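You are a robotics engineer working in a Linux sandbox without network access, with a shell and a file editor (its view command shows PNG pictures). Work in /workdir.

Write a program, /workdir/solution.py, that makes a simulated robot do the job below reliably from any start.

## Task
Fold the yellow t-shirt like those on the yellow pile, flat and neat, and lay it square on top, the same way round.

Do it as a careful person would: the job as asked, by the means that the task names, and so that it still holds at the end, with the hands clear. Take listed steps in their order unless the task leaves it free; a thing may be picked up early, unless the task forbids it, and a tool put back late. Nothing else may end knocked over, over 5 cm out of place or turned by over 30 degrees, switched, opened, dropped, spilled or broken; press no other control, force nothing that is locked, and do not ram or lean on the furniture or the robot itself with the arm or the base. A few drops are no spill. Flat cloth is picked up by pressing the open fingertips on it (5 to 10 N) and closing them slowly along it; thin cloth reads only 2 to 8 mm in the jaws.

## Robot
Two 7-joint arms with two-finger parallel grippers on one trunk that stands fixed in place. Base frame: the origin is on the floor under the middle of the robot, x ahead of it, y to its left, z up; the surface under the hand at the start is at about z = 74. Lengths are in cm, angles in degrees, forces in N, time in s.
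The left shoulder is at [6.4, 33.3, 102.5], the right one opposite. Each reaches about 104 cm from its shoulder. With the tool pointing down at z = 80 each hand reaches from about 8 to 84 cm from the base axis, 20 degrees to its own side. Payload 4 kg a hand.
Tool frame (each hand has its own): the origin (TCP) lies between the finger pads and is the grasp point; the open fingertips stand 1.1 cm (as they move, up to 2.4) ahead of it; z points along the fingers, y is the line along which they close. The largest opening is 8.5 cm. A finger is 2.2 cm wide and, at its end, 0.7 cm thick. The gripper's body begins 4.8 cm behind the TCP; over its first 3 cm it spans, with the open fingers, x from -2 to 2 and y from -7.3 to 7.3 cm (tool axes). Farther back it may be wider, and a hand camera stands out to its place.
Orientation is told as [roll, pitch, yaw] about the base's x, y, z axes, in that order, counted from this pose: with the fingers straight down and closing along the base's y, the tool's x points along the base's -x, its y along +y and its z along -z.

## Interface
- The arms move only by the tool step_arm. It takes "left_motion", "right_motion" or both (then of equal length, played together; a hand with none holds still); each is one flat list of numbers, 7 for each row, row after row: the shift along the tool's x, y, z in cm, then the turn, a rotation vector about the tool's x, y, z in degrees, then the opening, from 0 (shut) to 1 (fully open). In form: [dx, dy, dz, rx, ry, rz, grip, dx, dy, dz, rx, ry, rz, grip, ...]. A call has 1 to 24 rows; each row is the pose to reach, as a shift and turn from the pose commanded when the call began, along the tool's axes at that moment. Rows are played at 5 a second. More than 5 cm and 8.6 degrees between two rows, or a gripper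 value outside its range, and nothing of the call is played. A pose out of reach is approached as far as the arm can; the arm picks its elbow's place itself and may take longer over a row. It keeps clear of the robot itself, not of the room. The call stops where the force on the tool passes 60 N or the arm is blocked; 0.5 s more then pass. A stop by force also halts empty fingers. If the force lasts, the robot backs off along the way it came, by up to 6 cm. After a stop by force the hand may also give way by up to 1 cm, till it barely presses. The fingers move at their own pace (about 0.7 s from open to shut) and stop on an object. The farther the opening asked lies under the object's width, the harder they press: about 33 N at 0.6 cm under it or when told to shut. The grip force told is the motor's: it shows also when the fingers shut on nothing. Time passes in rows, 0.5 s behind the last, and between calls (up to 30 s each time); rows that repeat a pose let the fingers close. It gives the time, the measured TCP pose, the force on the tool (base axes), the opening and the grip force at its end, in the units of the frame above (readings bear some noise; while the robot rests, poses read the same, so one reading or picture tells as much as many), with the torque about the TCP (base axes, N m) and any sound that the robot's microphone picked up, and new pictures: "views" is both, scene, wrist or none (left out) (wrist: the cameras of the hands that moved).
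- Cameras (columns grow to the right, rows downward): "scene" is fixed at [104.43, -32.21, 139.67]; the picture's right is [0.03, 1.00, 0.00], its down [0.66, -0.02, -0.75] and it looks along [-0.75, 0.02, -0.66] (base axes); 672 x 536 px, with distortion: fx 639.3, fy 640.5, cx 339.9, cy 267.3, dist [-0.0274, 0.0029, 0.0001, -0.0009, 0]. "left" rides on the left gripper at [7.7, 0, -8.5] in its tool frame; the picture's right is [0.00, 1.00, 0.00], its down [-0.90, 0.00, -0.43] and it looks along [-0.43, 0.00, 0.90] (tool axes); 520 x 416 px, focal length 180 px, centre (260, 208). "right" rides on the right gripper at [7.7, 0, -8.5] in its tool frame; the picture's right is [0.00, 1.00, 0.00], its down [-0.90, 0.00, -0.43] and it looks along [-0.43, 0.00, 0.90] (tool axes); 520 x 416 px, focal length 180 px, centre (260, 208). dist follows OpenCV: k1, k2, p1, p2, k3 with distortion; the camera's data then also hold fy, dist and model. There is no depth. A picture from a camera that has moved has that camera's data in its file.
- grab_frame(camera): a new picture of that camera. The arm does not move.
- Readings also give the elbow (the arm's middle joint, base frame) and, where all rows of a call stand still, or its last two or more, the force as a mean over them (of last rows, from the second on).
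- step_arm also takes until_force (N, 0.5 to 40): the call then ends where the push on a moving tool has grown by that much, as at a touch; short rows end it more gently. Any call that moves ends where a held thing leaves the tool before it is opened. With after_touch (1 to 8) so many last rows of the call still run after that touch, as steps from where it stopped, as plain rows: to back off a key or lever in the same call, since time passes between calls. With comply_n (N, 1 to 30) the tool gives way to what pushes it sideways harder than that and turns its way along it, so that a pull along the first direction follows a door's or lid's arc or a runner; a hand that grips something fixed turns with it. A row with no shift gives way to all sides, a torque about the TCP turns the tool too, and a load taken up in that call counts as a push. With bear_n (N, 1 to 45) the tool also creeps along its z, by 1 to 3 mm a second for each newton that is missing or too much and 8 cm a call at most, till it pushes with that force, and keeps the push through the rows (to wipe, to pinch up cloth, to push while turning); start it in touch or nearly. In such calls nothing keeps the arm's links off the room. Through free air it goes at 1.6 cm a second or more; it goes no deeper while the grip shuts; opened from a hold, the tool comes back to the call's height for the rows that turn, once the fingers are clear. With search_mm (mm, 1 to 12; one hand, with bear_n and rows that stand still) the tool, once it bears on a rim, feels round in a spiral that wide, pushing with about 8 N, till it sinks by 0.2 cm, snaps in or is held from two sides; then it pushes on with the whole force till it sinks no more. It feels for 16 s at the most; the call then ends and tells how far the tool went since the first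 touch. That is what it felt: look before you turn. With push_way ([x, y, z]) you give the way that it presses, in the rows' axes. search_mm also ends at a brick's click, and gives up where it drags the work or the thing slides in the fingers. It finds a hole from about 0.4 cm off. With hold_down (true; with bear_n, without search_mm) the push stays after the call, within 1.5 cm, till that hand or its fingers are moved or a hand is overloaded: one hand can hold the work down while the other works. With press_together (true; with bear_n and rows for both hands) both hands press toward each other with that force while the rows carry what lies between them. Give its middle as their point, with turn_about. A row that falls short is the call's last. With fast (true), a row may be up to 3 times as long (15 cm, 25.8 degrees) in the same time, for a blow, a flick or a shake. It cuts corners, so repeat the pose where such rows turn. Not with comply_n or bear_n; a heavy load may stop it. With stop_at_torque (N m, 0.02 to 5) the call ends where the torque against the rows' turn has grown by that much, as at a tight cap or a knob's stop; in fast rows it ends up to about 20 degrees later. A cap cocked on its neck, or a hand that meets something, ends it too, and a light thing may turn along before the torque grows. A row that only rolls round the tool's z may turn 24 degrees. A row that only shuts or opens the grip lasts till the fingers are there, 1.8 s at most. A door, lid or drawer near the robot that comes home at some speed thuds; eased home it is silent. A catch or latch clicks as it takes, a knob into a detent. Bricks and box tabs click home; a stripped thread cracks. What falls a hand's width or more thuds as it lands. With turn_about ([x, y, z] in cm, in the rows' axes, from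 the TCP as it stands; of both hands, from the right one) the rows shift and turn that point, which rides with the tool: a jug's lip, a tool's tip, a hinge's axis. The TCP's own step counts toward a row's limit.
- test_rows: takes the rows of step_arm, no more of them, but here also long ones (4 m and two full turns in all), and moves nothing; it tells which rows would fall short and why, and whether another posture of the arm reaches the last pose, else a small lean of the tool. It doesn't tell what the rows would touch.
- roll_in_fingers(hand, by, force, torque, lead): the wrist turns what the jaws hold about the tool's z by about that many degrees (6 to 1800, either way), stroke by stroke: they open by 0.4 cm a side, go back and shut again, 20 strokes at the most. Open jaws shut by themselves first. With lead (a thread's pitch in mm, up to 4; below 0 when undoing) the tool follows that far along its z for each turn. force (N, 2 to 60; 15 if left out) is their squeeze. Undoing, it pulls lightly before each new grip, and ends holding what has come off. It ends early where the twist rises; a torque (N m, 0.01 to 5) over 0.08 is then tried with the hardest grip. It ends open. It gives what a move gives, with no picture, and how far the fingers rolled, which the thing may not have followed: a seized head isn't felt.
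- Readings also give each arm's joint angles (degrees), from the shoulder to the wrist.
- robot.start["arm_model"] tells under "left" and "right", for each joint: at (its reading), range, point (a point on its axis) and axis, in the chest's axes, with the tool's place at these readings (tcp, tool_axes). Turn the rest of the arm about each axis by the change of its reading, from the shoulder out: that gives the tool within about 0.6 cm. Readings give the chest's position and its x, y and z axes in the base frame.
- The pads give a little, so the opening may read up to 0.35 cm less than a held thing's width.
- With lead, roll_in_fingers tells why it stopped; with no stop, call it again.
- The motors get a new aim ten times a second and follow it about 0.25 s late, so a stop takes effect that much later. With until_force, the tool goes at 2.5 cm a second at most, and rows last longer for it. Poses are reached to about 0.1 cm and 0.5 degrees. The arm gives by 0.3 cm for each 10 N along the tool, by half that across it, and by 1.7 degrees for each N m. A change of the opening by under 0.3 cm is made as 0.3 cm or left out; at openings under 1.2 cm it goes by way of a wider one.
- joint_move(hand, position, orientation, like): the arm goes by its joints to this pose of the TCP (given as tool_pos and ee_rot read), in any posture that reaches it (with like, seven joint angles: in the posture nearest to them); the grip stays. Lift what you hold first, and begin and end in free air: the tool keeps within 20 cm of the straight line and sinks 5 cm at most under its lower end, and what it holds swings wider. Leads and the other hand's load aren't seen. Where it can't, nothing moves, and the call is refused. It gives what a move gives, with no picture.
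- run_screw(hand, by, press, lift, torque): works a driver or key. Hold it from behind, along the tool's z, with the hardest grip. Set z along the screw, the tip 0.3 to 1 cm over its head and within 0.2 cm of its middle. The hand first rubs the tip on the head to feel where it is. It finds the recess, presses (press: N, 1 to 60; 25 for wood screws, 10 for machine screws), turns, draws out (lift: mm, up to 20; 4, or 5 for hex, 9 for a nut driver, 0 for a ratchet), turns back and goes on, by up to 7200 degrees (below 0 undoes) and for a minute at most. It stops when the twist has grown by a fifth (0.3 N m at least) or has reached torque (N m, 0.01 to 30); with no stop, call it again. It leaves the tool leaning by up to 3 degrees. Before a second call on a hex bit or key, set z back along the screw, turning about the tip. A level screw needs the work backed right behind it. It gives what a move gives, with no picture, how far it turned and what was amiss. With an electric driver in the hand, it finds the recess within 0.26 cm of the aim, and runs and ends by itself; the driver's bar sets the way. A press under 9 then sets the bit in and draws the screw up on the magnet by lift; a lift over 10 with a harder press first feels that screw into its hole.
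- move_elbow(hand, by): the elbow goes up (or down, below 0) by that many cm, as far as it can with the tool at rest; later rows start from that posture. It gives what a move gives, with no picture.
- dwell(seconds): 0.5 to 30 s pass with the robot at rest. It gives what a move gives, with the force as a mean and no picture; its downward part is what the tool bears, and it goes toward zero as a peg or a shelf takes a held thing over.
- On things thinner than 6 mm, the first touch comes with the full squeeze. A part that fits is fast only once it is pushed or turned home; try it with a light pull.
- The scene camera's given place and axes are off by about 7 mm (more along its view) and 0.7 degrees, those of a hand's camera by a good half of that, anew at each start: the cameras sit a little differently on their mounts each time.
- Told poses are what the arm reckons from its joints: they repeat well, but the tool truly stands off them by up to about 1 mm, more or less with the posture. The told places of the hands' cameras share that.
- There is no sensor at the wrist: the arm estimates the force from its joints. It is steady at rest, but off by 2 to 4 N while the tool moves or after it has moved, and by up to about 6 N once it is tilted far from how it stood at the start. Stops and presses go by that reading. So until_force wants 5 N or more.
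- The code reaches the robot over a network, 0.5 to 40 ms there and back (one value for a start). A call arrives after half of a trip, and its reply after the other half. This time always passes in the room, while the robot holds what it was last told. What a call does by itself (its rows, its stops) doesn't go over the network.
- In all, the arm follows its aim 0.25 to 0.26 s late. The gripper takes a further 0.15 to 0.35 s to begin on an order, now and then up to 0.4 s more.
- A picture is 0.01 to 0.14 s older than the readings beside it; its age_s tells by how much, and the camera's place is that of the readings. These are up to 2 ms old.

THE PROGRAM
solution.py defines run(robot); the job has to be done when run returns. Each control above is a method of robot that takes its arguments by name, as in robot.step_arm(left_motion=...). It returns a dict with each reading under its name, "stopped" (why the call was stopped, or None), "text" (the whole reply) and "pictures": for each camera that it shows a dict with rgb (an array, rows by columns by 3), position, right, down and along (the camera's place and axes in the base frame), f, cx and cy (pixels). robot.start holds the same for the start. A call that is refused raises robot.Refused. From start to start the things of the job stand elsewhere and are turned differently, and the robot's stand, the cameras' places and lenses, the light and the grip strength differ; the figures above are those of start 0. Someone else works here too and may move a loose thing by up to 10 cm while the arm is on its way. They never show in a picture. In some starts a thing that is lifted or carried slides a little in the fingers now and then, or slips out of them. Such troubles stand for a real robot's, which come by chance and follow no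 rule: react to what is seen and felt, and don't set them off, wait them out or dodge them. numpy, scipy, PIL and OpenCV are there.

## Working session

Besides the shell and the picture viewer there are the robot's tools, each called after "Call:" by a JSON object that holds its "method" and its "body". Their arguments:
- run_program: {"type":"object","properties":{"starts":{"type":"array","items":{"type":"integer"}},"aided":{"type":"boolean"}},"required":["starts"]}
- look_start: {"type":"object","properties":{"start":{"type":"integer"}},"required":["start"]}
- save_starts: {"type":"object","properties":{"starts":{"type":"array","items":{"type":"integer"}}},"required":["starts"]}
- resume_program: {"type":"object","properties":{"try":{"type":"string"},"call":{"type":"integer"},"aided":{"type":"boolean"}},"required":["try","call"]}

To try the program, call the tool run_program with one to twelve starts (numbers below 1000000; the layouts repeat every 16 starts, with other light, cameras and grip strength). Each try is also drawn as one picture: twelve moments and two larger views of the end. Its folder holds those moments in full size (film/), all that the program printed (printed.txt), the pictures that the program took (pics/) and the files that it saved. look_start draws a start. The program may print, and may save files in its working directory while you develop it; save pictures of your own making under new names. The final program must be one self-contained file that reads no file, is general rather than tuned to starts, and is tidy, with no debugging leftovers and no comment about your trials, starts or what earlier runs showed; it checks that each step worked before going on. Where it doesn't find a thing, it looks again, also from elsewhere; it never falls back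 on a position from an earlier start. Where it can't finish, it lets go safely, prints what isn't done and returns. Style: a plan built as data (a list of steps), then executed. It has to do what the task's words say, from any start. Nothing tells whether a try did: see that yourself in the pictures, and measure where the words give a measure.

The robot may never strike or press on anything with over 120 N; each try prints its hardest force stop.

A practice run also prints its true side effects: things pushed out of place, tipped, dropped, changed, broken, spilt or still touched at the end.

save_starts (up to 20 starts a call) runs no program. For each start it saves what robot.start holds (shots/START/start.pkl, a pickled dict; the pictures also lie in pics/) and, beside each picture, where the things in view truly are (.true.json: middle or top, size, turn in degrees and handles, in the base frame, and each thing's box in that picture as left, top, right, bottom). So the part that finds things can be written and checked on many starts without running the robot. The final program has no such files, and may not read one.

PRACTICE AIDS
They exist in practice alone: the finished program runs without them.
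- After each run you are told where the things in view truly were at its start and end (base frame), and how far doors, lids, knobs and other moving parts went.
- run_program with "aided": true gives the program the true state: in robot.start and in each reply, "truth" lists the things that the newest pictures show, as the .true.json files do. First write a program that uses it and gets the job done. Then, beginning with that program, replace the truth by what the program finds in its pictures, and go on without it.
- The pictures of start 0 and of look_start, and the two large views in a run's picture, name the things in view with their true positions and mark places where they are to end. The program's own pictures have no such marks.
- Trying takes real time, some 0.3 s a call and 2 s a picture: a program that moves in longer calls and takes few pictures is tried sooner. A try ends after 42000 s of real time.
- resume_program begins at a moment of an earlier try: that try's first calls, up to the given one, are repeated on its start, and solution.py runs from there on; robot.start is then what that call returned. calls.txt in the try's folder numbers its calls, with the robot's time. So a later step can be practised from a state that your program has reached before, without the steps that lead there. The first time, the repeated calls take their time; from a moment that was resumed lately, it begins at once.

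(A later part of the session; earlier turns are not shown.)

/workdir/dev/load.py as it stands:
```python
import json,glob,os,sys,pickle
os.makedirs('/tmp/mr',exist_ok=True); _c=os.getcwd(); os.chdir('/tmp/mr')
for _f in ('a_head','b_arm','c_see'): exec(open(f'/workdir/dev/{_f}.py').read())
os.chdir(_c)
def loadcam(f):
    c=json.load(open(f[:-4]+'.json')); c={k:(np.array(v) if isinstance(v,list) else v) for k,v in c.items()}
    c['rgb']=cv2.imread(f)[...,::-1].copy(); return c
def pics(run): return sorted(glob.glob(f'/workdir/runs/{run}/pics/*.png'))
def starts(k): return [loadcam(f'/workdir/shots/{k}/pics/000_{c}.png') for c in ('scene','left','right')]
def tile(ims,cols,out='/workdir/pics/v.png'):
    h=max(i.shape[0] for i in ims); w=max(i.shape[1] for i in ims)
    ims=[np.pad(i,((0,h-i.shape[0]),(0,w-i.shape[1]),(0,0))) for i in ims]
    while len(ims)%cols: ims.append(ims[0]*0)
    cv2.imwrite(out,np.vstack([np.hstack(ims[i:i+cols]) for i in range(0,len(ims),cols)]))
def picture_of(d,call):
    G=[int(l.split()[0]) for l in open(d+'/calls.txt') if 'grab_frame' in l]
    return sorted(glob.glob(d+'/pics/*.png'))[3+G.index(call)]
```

```bash
cd /workdir; sed -n 400,770p dev/d_job.py
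```

```text
        best = np.argsort(cost)[:200]
        return centres[best], cost[best]

    def choose_places(self):
        """Chooses where to spread the shirt, where the pile takes it, and where the pile waits until then."""
        self.view = self.shirt_view(self.shots[-1], self.pile.origin + 25 * left_of(self.into), 60, 1.5)
        self.place = self.view.centre
        spots, spot_cost = self.rank(self.frames(LENGTH / 2, np.arange(0, 151, 5)), FLAT_STATIONS, FLAT_ROOM, 0, 2000)
        centres, parking_cost = self.parkings()
        parked = Frame(centres, self.pile.up)
        early = (cramping(spots, FLAT_ROOM, lambda xy: self.pile_gap(xy[:, None], parked))
                 + over(2 - self.pile_gap(self.view.rim[::6, None], parked).min(0)) ** 2 / 2)
        late = cramping(spots, FLAT_ROOM, self.pile_gap)[:, None] + 0.5 + early / 20
        cost = spot_cost[:, None] + parking_cost + np.minimum(early, late)
        best = spot, parking = np.unravel_index(np.argmin(cost), cost.shape)
        self.spot, self.parking = Frame(spots.origin[spot], spots.up[spot]), centres[parking]
        self.waiting = self.parking if early[best] < late[best] else self.pile.origin
        log(f'   PLACES spot {self.uv(self.spot.at(0, 22))} up {wrap(angle(self.spot.up) - angle(self.into)):.0f} cost {spot_cost[spot]:.1f}; pile {self.uv(self.pile.origin)} up {wrap(angle(self.pile.up) - angle(self.into)):.0f} to {self.uv(self.parking)} own {r1(self.pile.own(self.parking))} cost {parking_cost[parking]:.1f} lean {lean_needed("left", parked.at(LINE, -9.5)[parking], 7.5)}; early {early[best]:.1f} late {late[best]:.1f}')  #dev

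    def uv(self, p): return r1([(p - SHOULDER["left"][:2]) @ -left_of(self.into), p @ self.into - self.edge])  #dev
  #dev
    def clear_place(self):
        self.move_pile(self.waiting, self.view)

    def look_at_shirt(self, height=52, level=0.4):
        self.view = self.shirt_view(self.look(self.place, height), self.place, height=level)
        return self.view

    def find_shirt(self):
        for attempt in range(5):
            place = self.place if attempt == 0 else self.spot.at(0, LENGTH / 2) + 20 * (attempt - 1) / 3 * way(120 * attempt)
            with suppress(Setback):
                view = self.shirt_view(self.look(place, 40 if attempt == 0 else 55), place, 60)
                self.place = view.centre
                return view if apart(view.centre, place) < 8 else self.look_at_shirt(46)
        self.stacked = self.edges is not None
        raise Setback("the shirt is not on the table")

    def take(self, part, grips, **heights):
        self.lead = None, None
        self.parts.update(dict.fromkeys(grips, part))
        self.pinch(grips, **heights)

    def pick_up(self):
        """The right hand takes the shirt off the pile, or off the table."""
        stacked, self.stacked = self.stacked, False
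        if stacked:
            self.travel({"left": self.rest_pose("left")})
            self.take(None, {"right": Grip(self.pile.at(4.5, 4), -self.pile.right, opening=3.0)}, rest=self.top + 1.5, clear=3.5)
            self.go({"right": (self.tip("right") + 25 * UP,)})
            return
        view, (place, part) = self.find_shirt(), self.lead
        scores = view.sharpness() if place is None else -apart(view.rim, place) / 20
        point, inward = view.grip(scores - over(effort("right", view.rim) - 2) / 10 - over(5 - self.free(view.rim)) / 30
                                  - over(1.5 - ROOM.read(self.inside, view.rim)))
        view.draw(f'v{self.calls:03d}_tip', self.spot, marks=[point]); self.tell(self.spot); log('   lead', part, place is not None)  #dev
        if V['again'] and part == 'neck': part = None  #dev
        self.take(part, {"right": Grip(point + 1.8 * inward, inward, opening=3.5)}, clear=2.5)

    def draw_out(self, tries=4):
        """Hangs the shirt from one hand and draws it out on the table; the other hand takes its far end.
        Unless the hands then hold the ends of a diagonal, the same is done again from that end."""
        if not tries:
            raise Setback("the shirt does not hang out to its length")
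        holder = self.holding()[0]
        taker, part = other(holder), self.parts[holder]
        first, last = (self.spot.at(-10, 47), self.spot.at(-2, -3))[::1 if holder == "right" else -1]
        top, tail = above(first, 52), first + 0.22 * (last - first)
        self.place, self.stacked, self.overlap = self.spot.at(0, LENGTH / 2), False, np.zeros(2)
        self.go({holder: (above(self.tip(holder)[:2], np.clip(self.tip(holder)[2] - TABLE_Z + 14, 0, 52)),)},
                {holder: (top, tool(bearing(holder, top)))}, {"rows": 2}, {holder: (above(last, 11), tool(bearing(holder, last)))})
        self.check_hold([holder])
        self.show(f'drawn out by {holder} {part}')  #dev
        self.travel({taker: view_pose(taker, tail, 30)})
        view = self.shirt_view(self.picture(taker), tail, 36)
        point, inward = view.grip(apart(view.rim, last))
        view.draw(f'v{self.calls:03d}_tail', self.spot, marks=[point]); self.tell(self.spot)  #dev
        if effort(taker, point) > 50 or ROOM.read(self.inside, point) < 0:
            raise Setback("the shirt's far end is out of reach")
        bundled = apart(point, last) < 29
        again = bundled or part not in ("neck", "sleeve", "hem")
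        log('   tail', round(apart(point, last), 1), again)  #dev
        if again:
            self.clear([holder])
        self.take(None if bundled else TAIL[part], {taker: Grip(point + 1.8 * inward, inward, opening=3.5)})
        if again:
            self.draw_out(tries - 1)

    def open_out(self):
        """Lays the shirt by its diagonal, and one hand takes the rim that lies farthest from that: where the diagonal
        ends at the neck, this is the hem's other corner; where it ends at a sleeve, it is the other shoulder."""
        by_neck = "neck" in self.parts.values()
        (taker,) = (hand for hand in HANDS if self.parts[hand] == ("neck" if by_neck else "hem"))
        keeper, span, side = other(taker), self.tauten(12), -1 if taker == "left" else 1
        regrip = {keeper: (23 * side, 0), taker: (12 * side, 27) if by_neck else (0, 27)}
        x, y, turn = (a.ravel() for a in np.meshgrid(np.arange(-14, 23, 3), np.arange(14, 48, 3), np.arange(-70, 31, 10)))
        frame = self.best_frame(Frame(self.spot.at(x, y), way(angle(-self.spot.up) + turn)),
                                DIAGONAL_STATIONS + [(regrip["left"], regrip["right"], 0)] * (1 + (taker == "left")),
                                DIAGONAL_ROOM, np.hypot(x - 10, y - 26) / 15 + np.abs(turn + 20) / 30)
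        self.lay({"left": frame.at(span / 2, 0), "right": frame.at(-span / 2, 0)}, frame.up, ramp(27 if by_neck else 30, 7), 1.3, LOOSE)
        self.let_go({taker: -frame.up})
        place, held = frame.at(6 * side * by_neck, 17), frame.at(side * span / 2, 0)
        view = self.shirt_view(self.look(place, 44, taker), place)
        x, y = frame.own(view.rim)
        point, inward = view.grip(0.94 * y + 0.34 * side * x - 9 * over(apart(view.rim, held) - 34) if by_neck
                                  else y - over(np.abs(x + 2 * side) - 3))
        view.draw(f'v{self.calls:03d}_corner', self.spot, marks=[point]); self.tell(self.spot); log('   corner', taker, by_neck, r1(frame.own(point)), round(apart(point, held), 1), 'effort', round(effort(taker, point), 1))  #dev
        if frame.own(point)[1] < 12 or ROOM.read(self.inside, point) < 0 or effort(taker, point) > 50:
            raise Setback("no second hold shows within reach")
        self.take("hem" if by_neck else "shoulder", {taker: Grip(point + 2 * inward, inward, opening=3.5)})
        self.lay_flat()
        self.lead = self.tip(taker)[:2], self.parts[taker]

    def lay_flat(self):
        """Lays the shirt, held by its hem or by its top, on the working place."""
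        span, y = self.tauten(14), np.mean([LEVEL[part] for part in self.parts.values()])
        by_hem = y < HALF
        trail = self.spot.up if by_hem else -self.spot.up
        self.lay({"left": self.spot.at(-span / 2, y), "right": self.spot.at(span / 2, y)}, trail, ramp(max(y + 1.7, LENGTH - y), 8), 0.9, LOOSE)
        self.let_go({hand: -1.5 * trail for hand in HANDS})
        self.place, self.aligned = self.spot.at(0, LENGTH / 2), not by_hem and span > 26

    def end_grips(self, part):
        """Grips on the corners of the hem, the shoulders or the sleeves, and a cost for laying the shirt by them."""
        view, grips = self.view, {}
        x, y = self.shirt.own(view.rim)
        for hand, side in zip(HANDS, (-x, x) if view.face_up else (x, -x)):
            scores = {"hem": np.minimum(side, BODY + 2) - y, "shoulder": side + 0.75 * y - 3 * over(side - 14.5),
                      "sleeve": side - 0.3 * np.abs(y - 33) - over(26 - y)}[part]
            point, inward = view.grip(scores - 9 * over(1 - ROOM.read(self.inside, view.rim)))
            grips[hand] = Grip(point + 2.3 * inward, inward, facing(self.shirt.right), 3.0)
        left, right = (grips[hand].place for hand in HANDS)
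        return grips, (effort("left", left) / 3 + effort("right", right) / 3 + 3 * max(crowding(left, right, height) for height in (0, 11))
                       + over(20 - apart(left, right)) + over(abs(wrap(angle(right - left) - angle(self.spot.right))) - 110))

    def next_holds(self):
        """The parts to lay the shirt by next, best first: only a wide hold at its top brings the side seams to its edges."""
        left, right = (grip.place for grip in self.end_grips("shoulder")[0].values())
        top = "shoulder" if apart(left, right) > (20 if self.parts["left"] == "hem" else 23) else "sleeve"
        return ("hem", top) if self.aligned else (top, "hem")

    def lies_flat(self, misfit, slack):
        """Whether the shirt lies face up, with its upper half spread and its lower half roughly so."""
        view, upper = self.view, flat_shape()[1] > 15
        log(f'[{self.calls}] t={self.state["clock"]} FLAT top {np.abs(misfit[upper]).mean():.2f} max {np.abs(misfit[upper]).max():.1f} low {np.abs(misfit[~upper]).mean():.2f} wrinkles {view.wrinkles(self.shirt, 2 * BODY, 20, 39):.2f} area {view.area(view.mask):.0f} print {view.area(view.print):.0f} at {r1(self.shirt.own(view.emblem))} middle {r1(self.spot.own(self.shirt.at(0, 22)))} turn {wrap(angle(self.shirt.up) - angle(self.spot.up)):.0f}'); view.draw(f'v{self.calls:03d}_flat', self.shirt, flat_shape()); self.tell(self.shirt)  #dev
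        return view.area(view.print) > 76 and slack > max(
            np.abs(misfit[upper]).mean() / 0.6, np.abs(misfit[upper]).max() / 1.6, np.abs(misfit[~upper]).mean() / 2,
            apart(self.shirt.at(0, PRINT), view.emblem) / 1.5, view.wrinkles(self.shirt, 2 * BODY, 20, 39) / 0.25,
            abs(wrap(angle(self.shirt.up) - angle(self.spot.up))) / 45)

    def spread(self):
        """Lays the shirt again, by its top and its hem in turn, until it lies flat."""
        for count in range(6):
            self.shirt, misfit = self.look_at_shirt().fit_spread(self.spot.up)
            if self.lies_flat(misfit, 1 + 0.1 * count):
                return
            if self.view.area(self.view.mask) < 950 or np.abs(misfit).mean() > 3:
                raise Setback("the shirt does not lie open")
            self.lead = self.shirt.at(20 if self.view.face_up else -20, 35), "sleeve"
            parts = [part for part in self.next_holds() if self.end_grips(part)[1] < 12]
            log('   holds', [(p, round(self.end_grips(p)[1], 1), r1([self.shirt.own(g.place) for g in self.end_grips(p)[0].values()])) for p in self.next_holds()])  #dev
            if self.state["clock"] > V['stop']: break  #dev
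            if not parts or count == 5:
                break
            self.take(parts[0], self.end_grips(parts[0])[0])
            self.lay_flat()
        raise Setback("the shirt does not come to lie flat")

    def halved_place(self):
        """Where the halved shirt is to lie: clear of the pile, and turned so that the left hand twists little to and from there."""
        def twist(frame, *held):
            return angle(frame.up) - bearing("left", frame.at(*held))

        frames, parked = self.frames(33, np.arange(-30, 101, 5)), Frame(self.parking, self.pile.up)
        cost = (cramping(frames, HALVED_ROOM, lambda xy: self.pile_gap(xy, parked) - 2)
                + (wrap(twist(frames, -BODY, HALF) - twist(self.shirt, -BODY, HALF)) / 75) ** 2
                + (wrap(twist(frames, LINE, HALF) - twist(parked, LINE, -9.5)) / 45) ** 2
                + apart(frames.at(0, 33), self.place) / 40 + lean_needed("right", frames.at(LINE, 42), 0).clip(0) / 8)
        return self.best_frame(frames, HALVED_STATIONS, HALVED_ROOM, cost)

    def fold_half(self):
        """Hangs the shirt by the middles of its sides and lays it down, the hem's half underneath."""
        flat, self.shirt, self.aligned = self.shirt, self.halved_place(), False
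        middle = flat.at(0, flat.own(self.view.emblem)[1] - PRINT + HALF)
        headings = facing(way(angle(flat.right) - 0.35 * wrap(angle(self.shirt.up) - angle(flat.up))))
        log('   HALVED at', self.uv(self.shirt.at(0, 33)), 'up', round(wrap(angle(self.shirt.up) - angle(self.into))))  #dev
        self.take("waist", {hand: Grip(middle + out * (min(self.view.extent(middle, out), BODY + 1) - 1.7), -out, headings)
                            for hand, out in zip(HANDS, (-flat.right, flat.right))})
        span, trail = self.tauten(6), self.shirt.up
        self.lay({"left": self.shirt.at(-span / 2, HALF), "right": self.shirt.at(span / 2, HALF)}, trail, ramp(LENGTH - HALF, 4), 1.1, LAYING)
        self.let_go({hand: -1.5 * trail for hand in HANDS})
        self.place = self.shirt.at(0, 33)

    def see_halved(self):
        """Finds the halved shirt's axes from its fold and its print, and checks that it lies well."""
        self.lead = self.shirt.at(24, 34), "sleeve"
        view = self.look_at_shirt(40, 0.6)
        if view.area(view.print) < 50:
            raise Setback("the halved shirt does not show its print")
        fold, _, misfit = view.fit(lambda: both_sides(((1, 0), (13, 0), 6)), Frame(view.emblem - (PRINT - HALF) * self.shirt.up, self.shirt.up))
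        x, y = fold.own(view.grid.xy[view.print])
        self.shirt = shirt = Frame(fold.at(x.mean(), y.max() - EARS), fold.up)
        self.place, near = shirt.at(0, 33), EARS - y.max()
        far = [view.extent(shirt.at(at, 0), shirt.up) for at in (-13, LINE, -LINE, 13)]
        sides = [view.extent(shirt.at(0, near + 2), out) for out in (-shirt.right, shirt.right)]
        self.edges = near, max(LENGTH - 0.3, far[1], far[2])
        log(f'[{self.calls}] t={self.state["clock"]} HALVED near {near:.1f} far {r1(far)} sides {r1(sides)} crooked {np.abs(misfit).mean():.2f} wrinkles {view.wrinkles(shirt, 20, near + 1, 39):.2f} print {view.area(view.print):.0f}'); view.draw(f'v{self.calls:03d}_halved', shirt, flat_shape()); self.tell(shirt)  #dev
        if (abs(near - 22) > 2.3 or min(far) < 38.5 or max(far) > LENGTH + 3.5 or min(sides) < BODY - 3
                or np.abs(misfit).mean() > 0.8 or view.wrinkles(shirt, 20, near + 1, 39) > 0.3):
            raise Setback("the halves do not lie neatly on each other")

    def fetch_pile(self):
        """Measures the pile anew, for someone may have moved it, and slides it into the reach of both hands."""
        before = self.pile
        self.measure_pile(before)
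        if apart(self.pile.origin, before.origin) > 3:
            self.home = Frame(self.home.origin + self.pile.origin - before.origin, self.home.up)
        self.move_pile(self.parking, self.view, 3.5)

    def take_halved(self):
        """Pinches both ends of the line of a side fold; at the collar the fingers gather the hem as well."""
        self.see_halved()
        shirt, near = self.shirt, self.edges[0]
        planned = self.stances({hand: above(self.pile.at(*at), self.top + 1.5) for hand, at in zip(HANDS, PILE_STATIONS[0])},
                               {"left": facing(self.pile.up)[:1], "right": facing(self.pile.up)}, LAYING)
        headings = {hand: [heading_of(planned[hand]) + angle(shirt.up) - angle(self.pile.up)] for hand in HANDS}
        self.take("waist", {"left": Grip(shirt.at(LINE, near + V['near']), shirt.up, headings["left"]),
                            "right": Grip(shirt.at(LINE, min(2 * near - 1.4, 41.4)), -shirt.up, headings["right"], 4.2, 0.27)}, rest=0.6)
        self.parts["right"] = None

    def stack(self):
        """Lays the hanging shirt on the pile in a zigzag, which folds both of its sides under."""
        levels = np.array([self.shirt.own(self.tip(hand)[:2])[1] for hand in HANDS]) - np.mean(self.edges) + 0.4
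        log('   held at', r1([self.shirt.own(self.tip(h)[:2]) for h in HANDS]), 'middle', round(np.mean(self.edges), 1))  #dev
        levels += np.array([-0.5, 0.5]) * V['more']  #dev
        self.stacked = True
        self.lay({hand: self.pile.at(LINE + 0.9, y) for hand, y in zip(HANDS, levels)}, self.pile.right, ZIGZAG, 2.0, LAYING, self.top, 2.5)
        self.let_go({hand: -0.3 * self.pile.right for hand in HANDS})

    def pat(self):
        """Pats the side folds flat, and feels that the shirt is there."""
        with suppress(Setback): self.check_stack()  #dev
        points, felt = [self.pile.at(*at) for at in PATS], []
        axes = self.stances({"right": above(points[1], self.top + 2)}, {"right": facing(self.pile.right)}, PINCHING)["right"]
        self.travel({"right": (above(points[0], self.top + 14), axes, 6.5), "left": self.rest_pose("left")})
        for point in points:
            self.go({"right": (above(self.tip("right")[:2], self.top + 7),)}, {"right": (above(point, self.top + 7),)},
                    {"right": (above(point, self.top + 4.5),)})
            self.go({"right": (above(point, self.top - 1),), "step": 0.5}, until_force=6)
            felt.append(self.tip("right")[2] + 0.55 - TABLE_Z - self.top)   # open fingers are a little shorter
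            self.back_off(5 * UP)
        self.go({"right": (self.tip("right") + 4 * UP,)})
        log('   felt', r1(felt))  #dev
        self.stacked = max(felt) > 0.5
        if min(felt) < 0.3:
            raise Setback("the shirt does not cover the pile")

    def check_stack(self):
        pile, self.overlap = self.pile, np.zeros(2)
        view = self.pile_view(self.measure_pile(pile), pile.origin, self.top + 2.5)
        self.overlap, self.pile = np.array(pile.own(self.pile.origin)), pile
        overhang = (np.abs(pile.own(view.rim)).max(1) - self.half).max()
        x, y = pile.own(view.grid.xy[view.print]) if view.face_up else (np.full(1, np.inf),) * 2
        offset = max(abs(x.mean()), abs(y.max() - EARS + np.mean(self.edges)))
        rx, ry = pile.own(view.rim); log(f'[{self.calls}] t={self.state["clock"]} ON PILE x {r1([rx.min(), rx.max()])} y {r1([ry.min(), ry.max()])} half {r1(self.half)} overhang {overhang:.1f} print off {x.mean():.1f} {y.max() - EARS + np.mean(self.edges):.1f} wrinkles {view.wrinkles(pile, 16, -10, 6):.2f} overlap {r1(self.overlap)}'); view.draw(f'v{self.calls:03d}_stacked', Frame(pile.at(0, -20), pile.up), (CORNERS * self.half + (0, 20)).T); self.picture('scene'); self.tell(pile); self.picture('left')  #dev
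        if overhang > 2.3 or offset > 3 or view.wrinkles(pile, 16, -10, 6) > 0.45:
            raise Setback("the shirt does not lie neatly on the pile")

    def carrier(self, height):
        """A hand that holds the shirt above this height, by a known part if possible."""
        hands = [hand for hand in HANDS[::-1] if hand in self.holding() and self.tip(hand)[2] > TABLE_Z + height]
        return max(hands, key=lambda hand: self.parts[hand] is not None, default=None)

    def clear(self, hands):
        """Opens these hands and takes them out of the way."""
        shut = {hand: np.zeros(2) for hand in hands if self.opening[hand] == 0}
        if shut:
            self.let_go(shut)
        if self.into is not None:
            self.travel({hand: self.rest_pose(hand) for hand in hands})

    def recover(self, carrier):
        """After a setback: clears the hands, but for one that is to carry on with the shirt."""
        for _ in range(3):
            with suppress(Setback):
                self.straighten(HANDS, 45)
                return self.clear([hand for hand in HANDS if hand != carrier])

    def put_down(self, hand):
        """Lays down the shirt that hangs from a hand."""
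        top, end = above(self.spot.at(-4, 42), 50), above(self.spot.at(-8, 10), 6)
        with suppress(Setback):
            self.go({hand: (above(self.tip(hand)[:2], 45),)}, {hand: (top, tool(bearing(hand, top)))}, {hand: (end, tool(bearing(hand, end)))})
        self.recover(None)


@dataclass
class Step:
    aim: str
    action: Callable
    fallback: str                               # the step to go back to when this one does not work out
    carry: float = 16                           # a hand that then holds the shirt higher than this draws it out anew


PLAN = [
    Step("map the table", Job.survey, "map the table"),
    Step("find the pile", Job.find_pile, "map the table"),
    Step("choose the working place", Job.choose_places, "map the table"),
    Step("clear the working place", Job.clear_place, "clear the working place"),
    Step("pick up the shirt", Job.pick_up, "pick up the shirt"),
    Step("draw the shirt out", Job.draw_out, "pick up the shirt", carry=1),
    Step("open the shirt out", Job.open_out, "pick up the shirt", carry=0),
    Step("spread the shirt face up", Job.spread, "pick up the shirt"),
    Step("fold the shirt in half", Job.fold_half, "spread the shirt face up"),
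    Step("check the halved shirt", Job.see_halved, "pick up the shirt"),
    Step("bring the pile in reach of both hands", Job.fetch_pile, "bring the pile in reach of both hands"),
    Step("take the halved shirt", Job.take_halved, "check the halved shirt"),
    Step("fold the shirt's sides onto the pile", Job.stack, "pat the shirt flat", carry=3),
    Step("pat the shirt flat", Job.pat, "clear the working place"),
    Step("check the shirt on the pile", Job.check_stack, "clear the working place"),
    Step("put the pile back", Job.return_pile, "put the pile back"),
]
MOST_SETBACKS, MOST_SECONDS = 12, 700


def run(robot):
    variants(robot)  #dev
    job, aims = Job(robot), [step.aim for step in PLAN]
    at, failed = 0, []
    while at < len(PLAN):
        step = PLAN[at]
        log(f'== {step.aim} t={job.state["clock"]} call {job.calls}')  #dev
        if job.state['clock'] > V['stop'] + 40 * (at > 11) and at != 7: log('END (cut)'); return  #dev
        try:
            step.action(job)
            if at > 3: job.picture('scene')  #dev
            if at == 14 and V.pop('redo', 0) and job.state['clock'] < V['stop'] - 85: raise Setback('forced redo')  #dev
            at += 1
        except (Setback, ValueError, IndexError, KeyError, TypeError) as trouble:
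            if not isinstance(trouble, Setback): import traceback; log(traceback.format_exc())  #dev
            print(f"Could not {step.aim}: {trouble}.")
            log('   SETBACK', trouble); job.show('setback'); job.picture('scene')  #dev
            if job.state['clock'] > V['stop']: log('END (cut)'); return  #dev
            failed.append(step.aim)
            spent = len(failed) > MOST_SETBACKS or job.state["clock"] > MOST_SECONDS
            carrier = job.carrier(step.carry)
            job.recover(carrier)
            if carrier and (spent or failed[-3:] == [step.aim] * 3):
                job.put_down(carrier)
                at = aims.index("pick up the shirt")
            else:
                at = aims.index("draw the shirt out" if carrier else step.fallback)
            if spent:
                at = min(at, aims.index(step.aim)) if carrier else aims.index(step.aim)
                break
    undone = aims[at:]
    if undone and job.home is not None:
        with suppress(Setback):
            job.return_pile()
            undone.pop()
    print("Not done: " + "; ".join(undone) + "." if undone else "The shirt lies folded on the pile.")
    log('END', job.state['clock'], undone)  #dev
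```

```bash
cd /workdir; cat dev/brief.sh dev/ann2.py dev/vs.py dev/sheet2.py; ls runs; ls runs/012* | head -30
```

```text
b=$1; shift
for s in "$@"; do echo "--- $s"; grep "^start\|SETBACK\|FLAT\|HALVED n\|holds\|tauten\|corner [lr]\|   tail\|lead\|felt\|ON PILE\|SHORT\|Trace" runs/${b}_start$s/log.txt | sed 's/np.float64//g; s/ F \[.*\] w/ w/; s/ middle \[[^]]*\]//; s/; the commanded.*//' | cut -c1-175; done
# usage: ann2.py BATCH kinds cols scale start:maxcall|start:a-b ...
exec(open('/workdir/dev/load.py').read())
import re,ast
ims=[]; sc=float(sys.argv[4])
for spec in sys.argv[5:]:
    k,rng=(spec.split(':')+['9999'])[:2]; a,b=([0]+[int(x) for x in rng.split('-')])[-2:]
    d=f'/workdir/runs/{sys.argv[1]}_start{k}'
    T=[l for l in open(d+'/log.txt') if l.startswith('   truth')]
    fs=[f for f in sorted(glob.glob(d+'/v*.png')) if not f.endswith('pile.png')]
    for f,l in zip(fs,T):
        c=int(os.path.basename(f)[1:4])
        if f[:-4].split('_')[-1] not in sys.argv[2].split(',') or not a<=c<=b: continue
        own=ast.literal_eval(re.search(r'own (\[\[.*?\]\])',l).group(1)); neck=ast.literal_eval(re.search(r'neck (\[\[.*?\]\])',l).group(1)); im=cv2.imread(f)
        im=cv2.resize(im,None,fx=sc,fy=sc,interpolation=cv2.INTER_CUBIC)
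        for p,t in zip(own+neck,('h','H','S','s','n')):
            q=(int((p[0]+32)*5*sc),int((54-p[1]-20*('stacked' in f))*5*sc)); cv2.circle(im,q,2,(0,0,255),-1); cv2.putText(im,t,(q[0]+3,q[1]),0,.5,(0,0,200),1)
        cv2.putText(im,k+' '+os.path.basename(f)[1:-4],(3,14),0,.5,(255,255,255),1)
        ims.append(im)
tile(ims,int(sys.argv[3])); print(len(ims))
import sys,glob,cv2,numpy as np,os
def tile(ims,cols,out='/workdir/pics/v.png'):
    h=max(i.shape[0] for i in ims); w=max(i.shape[1] for i in ims)
    ims=[np.pad(i,((0,h-i.shape[0]),(0,w-i.shape[1]),(0,0))) for i in ims]
    while len(ims)%cols: ims.append(ims[0]*0)
    cv2.imwrite(out,np.vstack([np.hstack(ims[i:i+cols]) for i in range(0,len(ims),cols)]))
b,ks,kinds=sys.argv[1],sys.argv[2].split(','),sys.argv[3].split(',')
cols=int(sys.argv[4]) if len(sys.argv)>4 else 6
ims=[]
for k in ks:
    for f in sorted(glob.glob(f'/workdir/runs/{b}_start{k}/v*.png')):
        if f[:-4].split('_')[-1] in kinds:
            im=cv2.imread(f); cv2.putText(im,k+' '+os.path.basename(f)[1:-4],(3,14),0,.5,(255,255,255),1); ims.append(im)
tile(ims,cols,sys.argv[5] if len(sys.argv)>5 else '/workdir/pics/v.png'); print(len(ims))
# usage: sheet2.py RUN firstcall lastcall [cols] [cams]  -> pictures taken in that range of calls
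exec(open('/workdir/dev/load.py').read())
d='/workdir/runs/'+sys.argv[1]; a,b=int(sys.argv[2]),int(sys.argv[3]); cols=int(sys.argv[4]) if len(sys.argv)>4 else 3
cams=sys.argv[5].split(',') if len(sys.argv)>5 else ['scene','left','right']
G=[int(l.split()[0]) for l in open(d+'/calls.txt') if 'grab_frame' in l]; P=sorted(glob.glob(d+'/pics/*.png'))[3:]
ims=[]
for c,f in zip(G,P):
    if a<=c<=b and f[:-4].split('_')[-1] in cams:
        im=cv2.imread(f); im=cv2.resize(im,(620,496)); cv2.putText(im,f'{c} '+os.path.basename(f),(4,18),0,.6,(255,255,255),2); ims.append(im)
tile(ims,cols); print(len(ims))
002_start10
003_start10
003_start11
003_start2
003_start3
004_start1
004_start10
004_start11
004_start12
004_start13
004_start14
004_start2
004_start3
004_start4
004_start7
004_start8
004_start9
005_start0
005_start1
005_start10
005_start13
005_start15
005_start2
005_start3
005_start4
005_start5
005_start6
005_start8
005_start9
006_start1
006_start10
006_start11
006_start12
006_start13
006_start14
006_start2
006_start3
006_start4
006_start5
006_start7
006_start8
007_start1
008_start2
009_start16
009_start17
009_start18
009_start19
009_start21
009_start22
009_start24
009_start25
009_start26
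009_start29
009_start30
009_start31
010_start2
010_start3
010_start5
010_start8
011_start2
011_start3
011_start5
011_start8
012_start34
012_start35
012_start36
012_start37
012_start39
012_start40
012_start41
012_start42
012_start43
012_start44
012_start46
012_start47
runs/012_start34:
calls.txt
film
film.png
log.txt
map.png
pics
printed.txt
solution.py
v011_pile.png
v020_pile.png
v022_tip.png
v032_tail.png
v043_tail.png
v056_corner.png
v069_flat.png
v073_tip.png
v088_tail.png
v099_tail.png
v110_tail.png
v116_tail.png
v122_tail.png
v135_corner.png
v148_flat.png
v153_tip.png
v163_tail.png
v176_corner.png
v189_flat.png

runs/012_start35:
```

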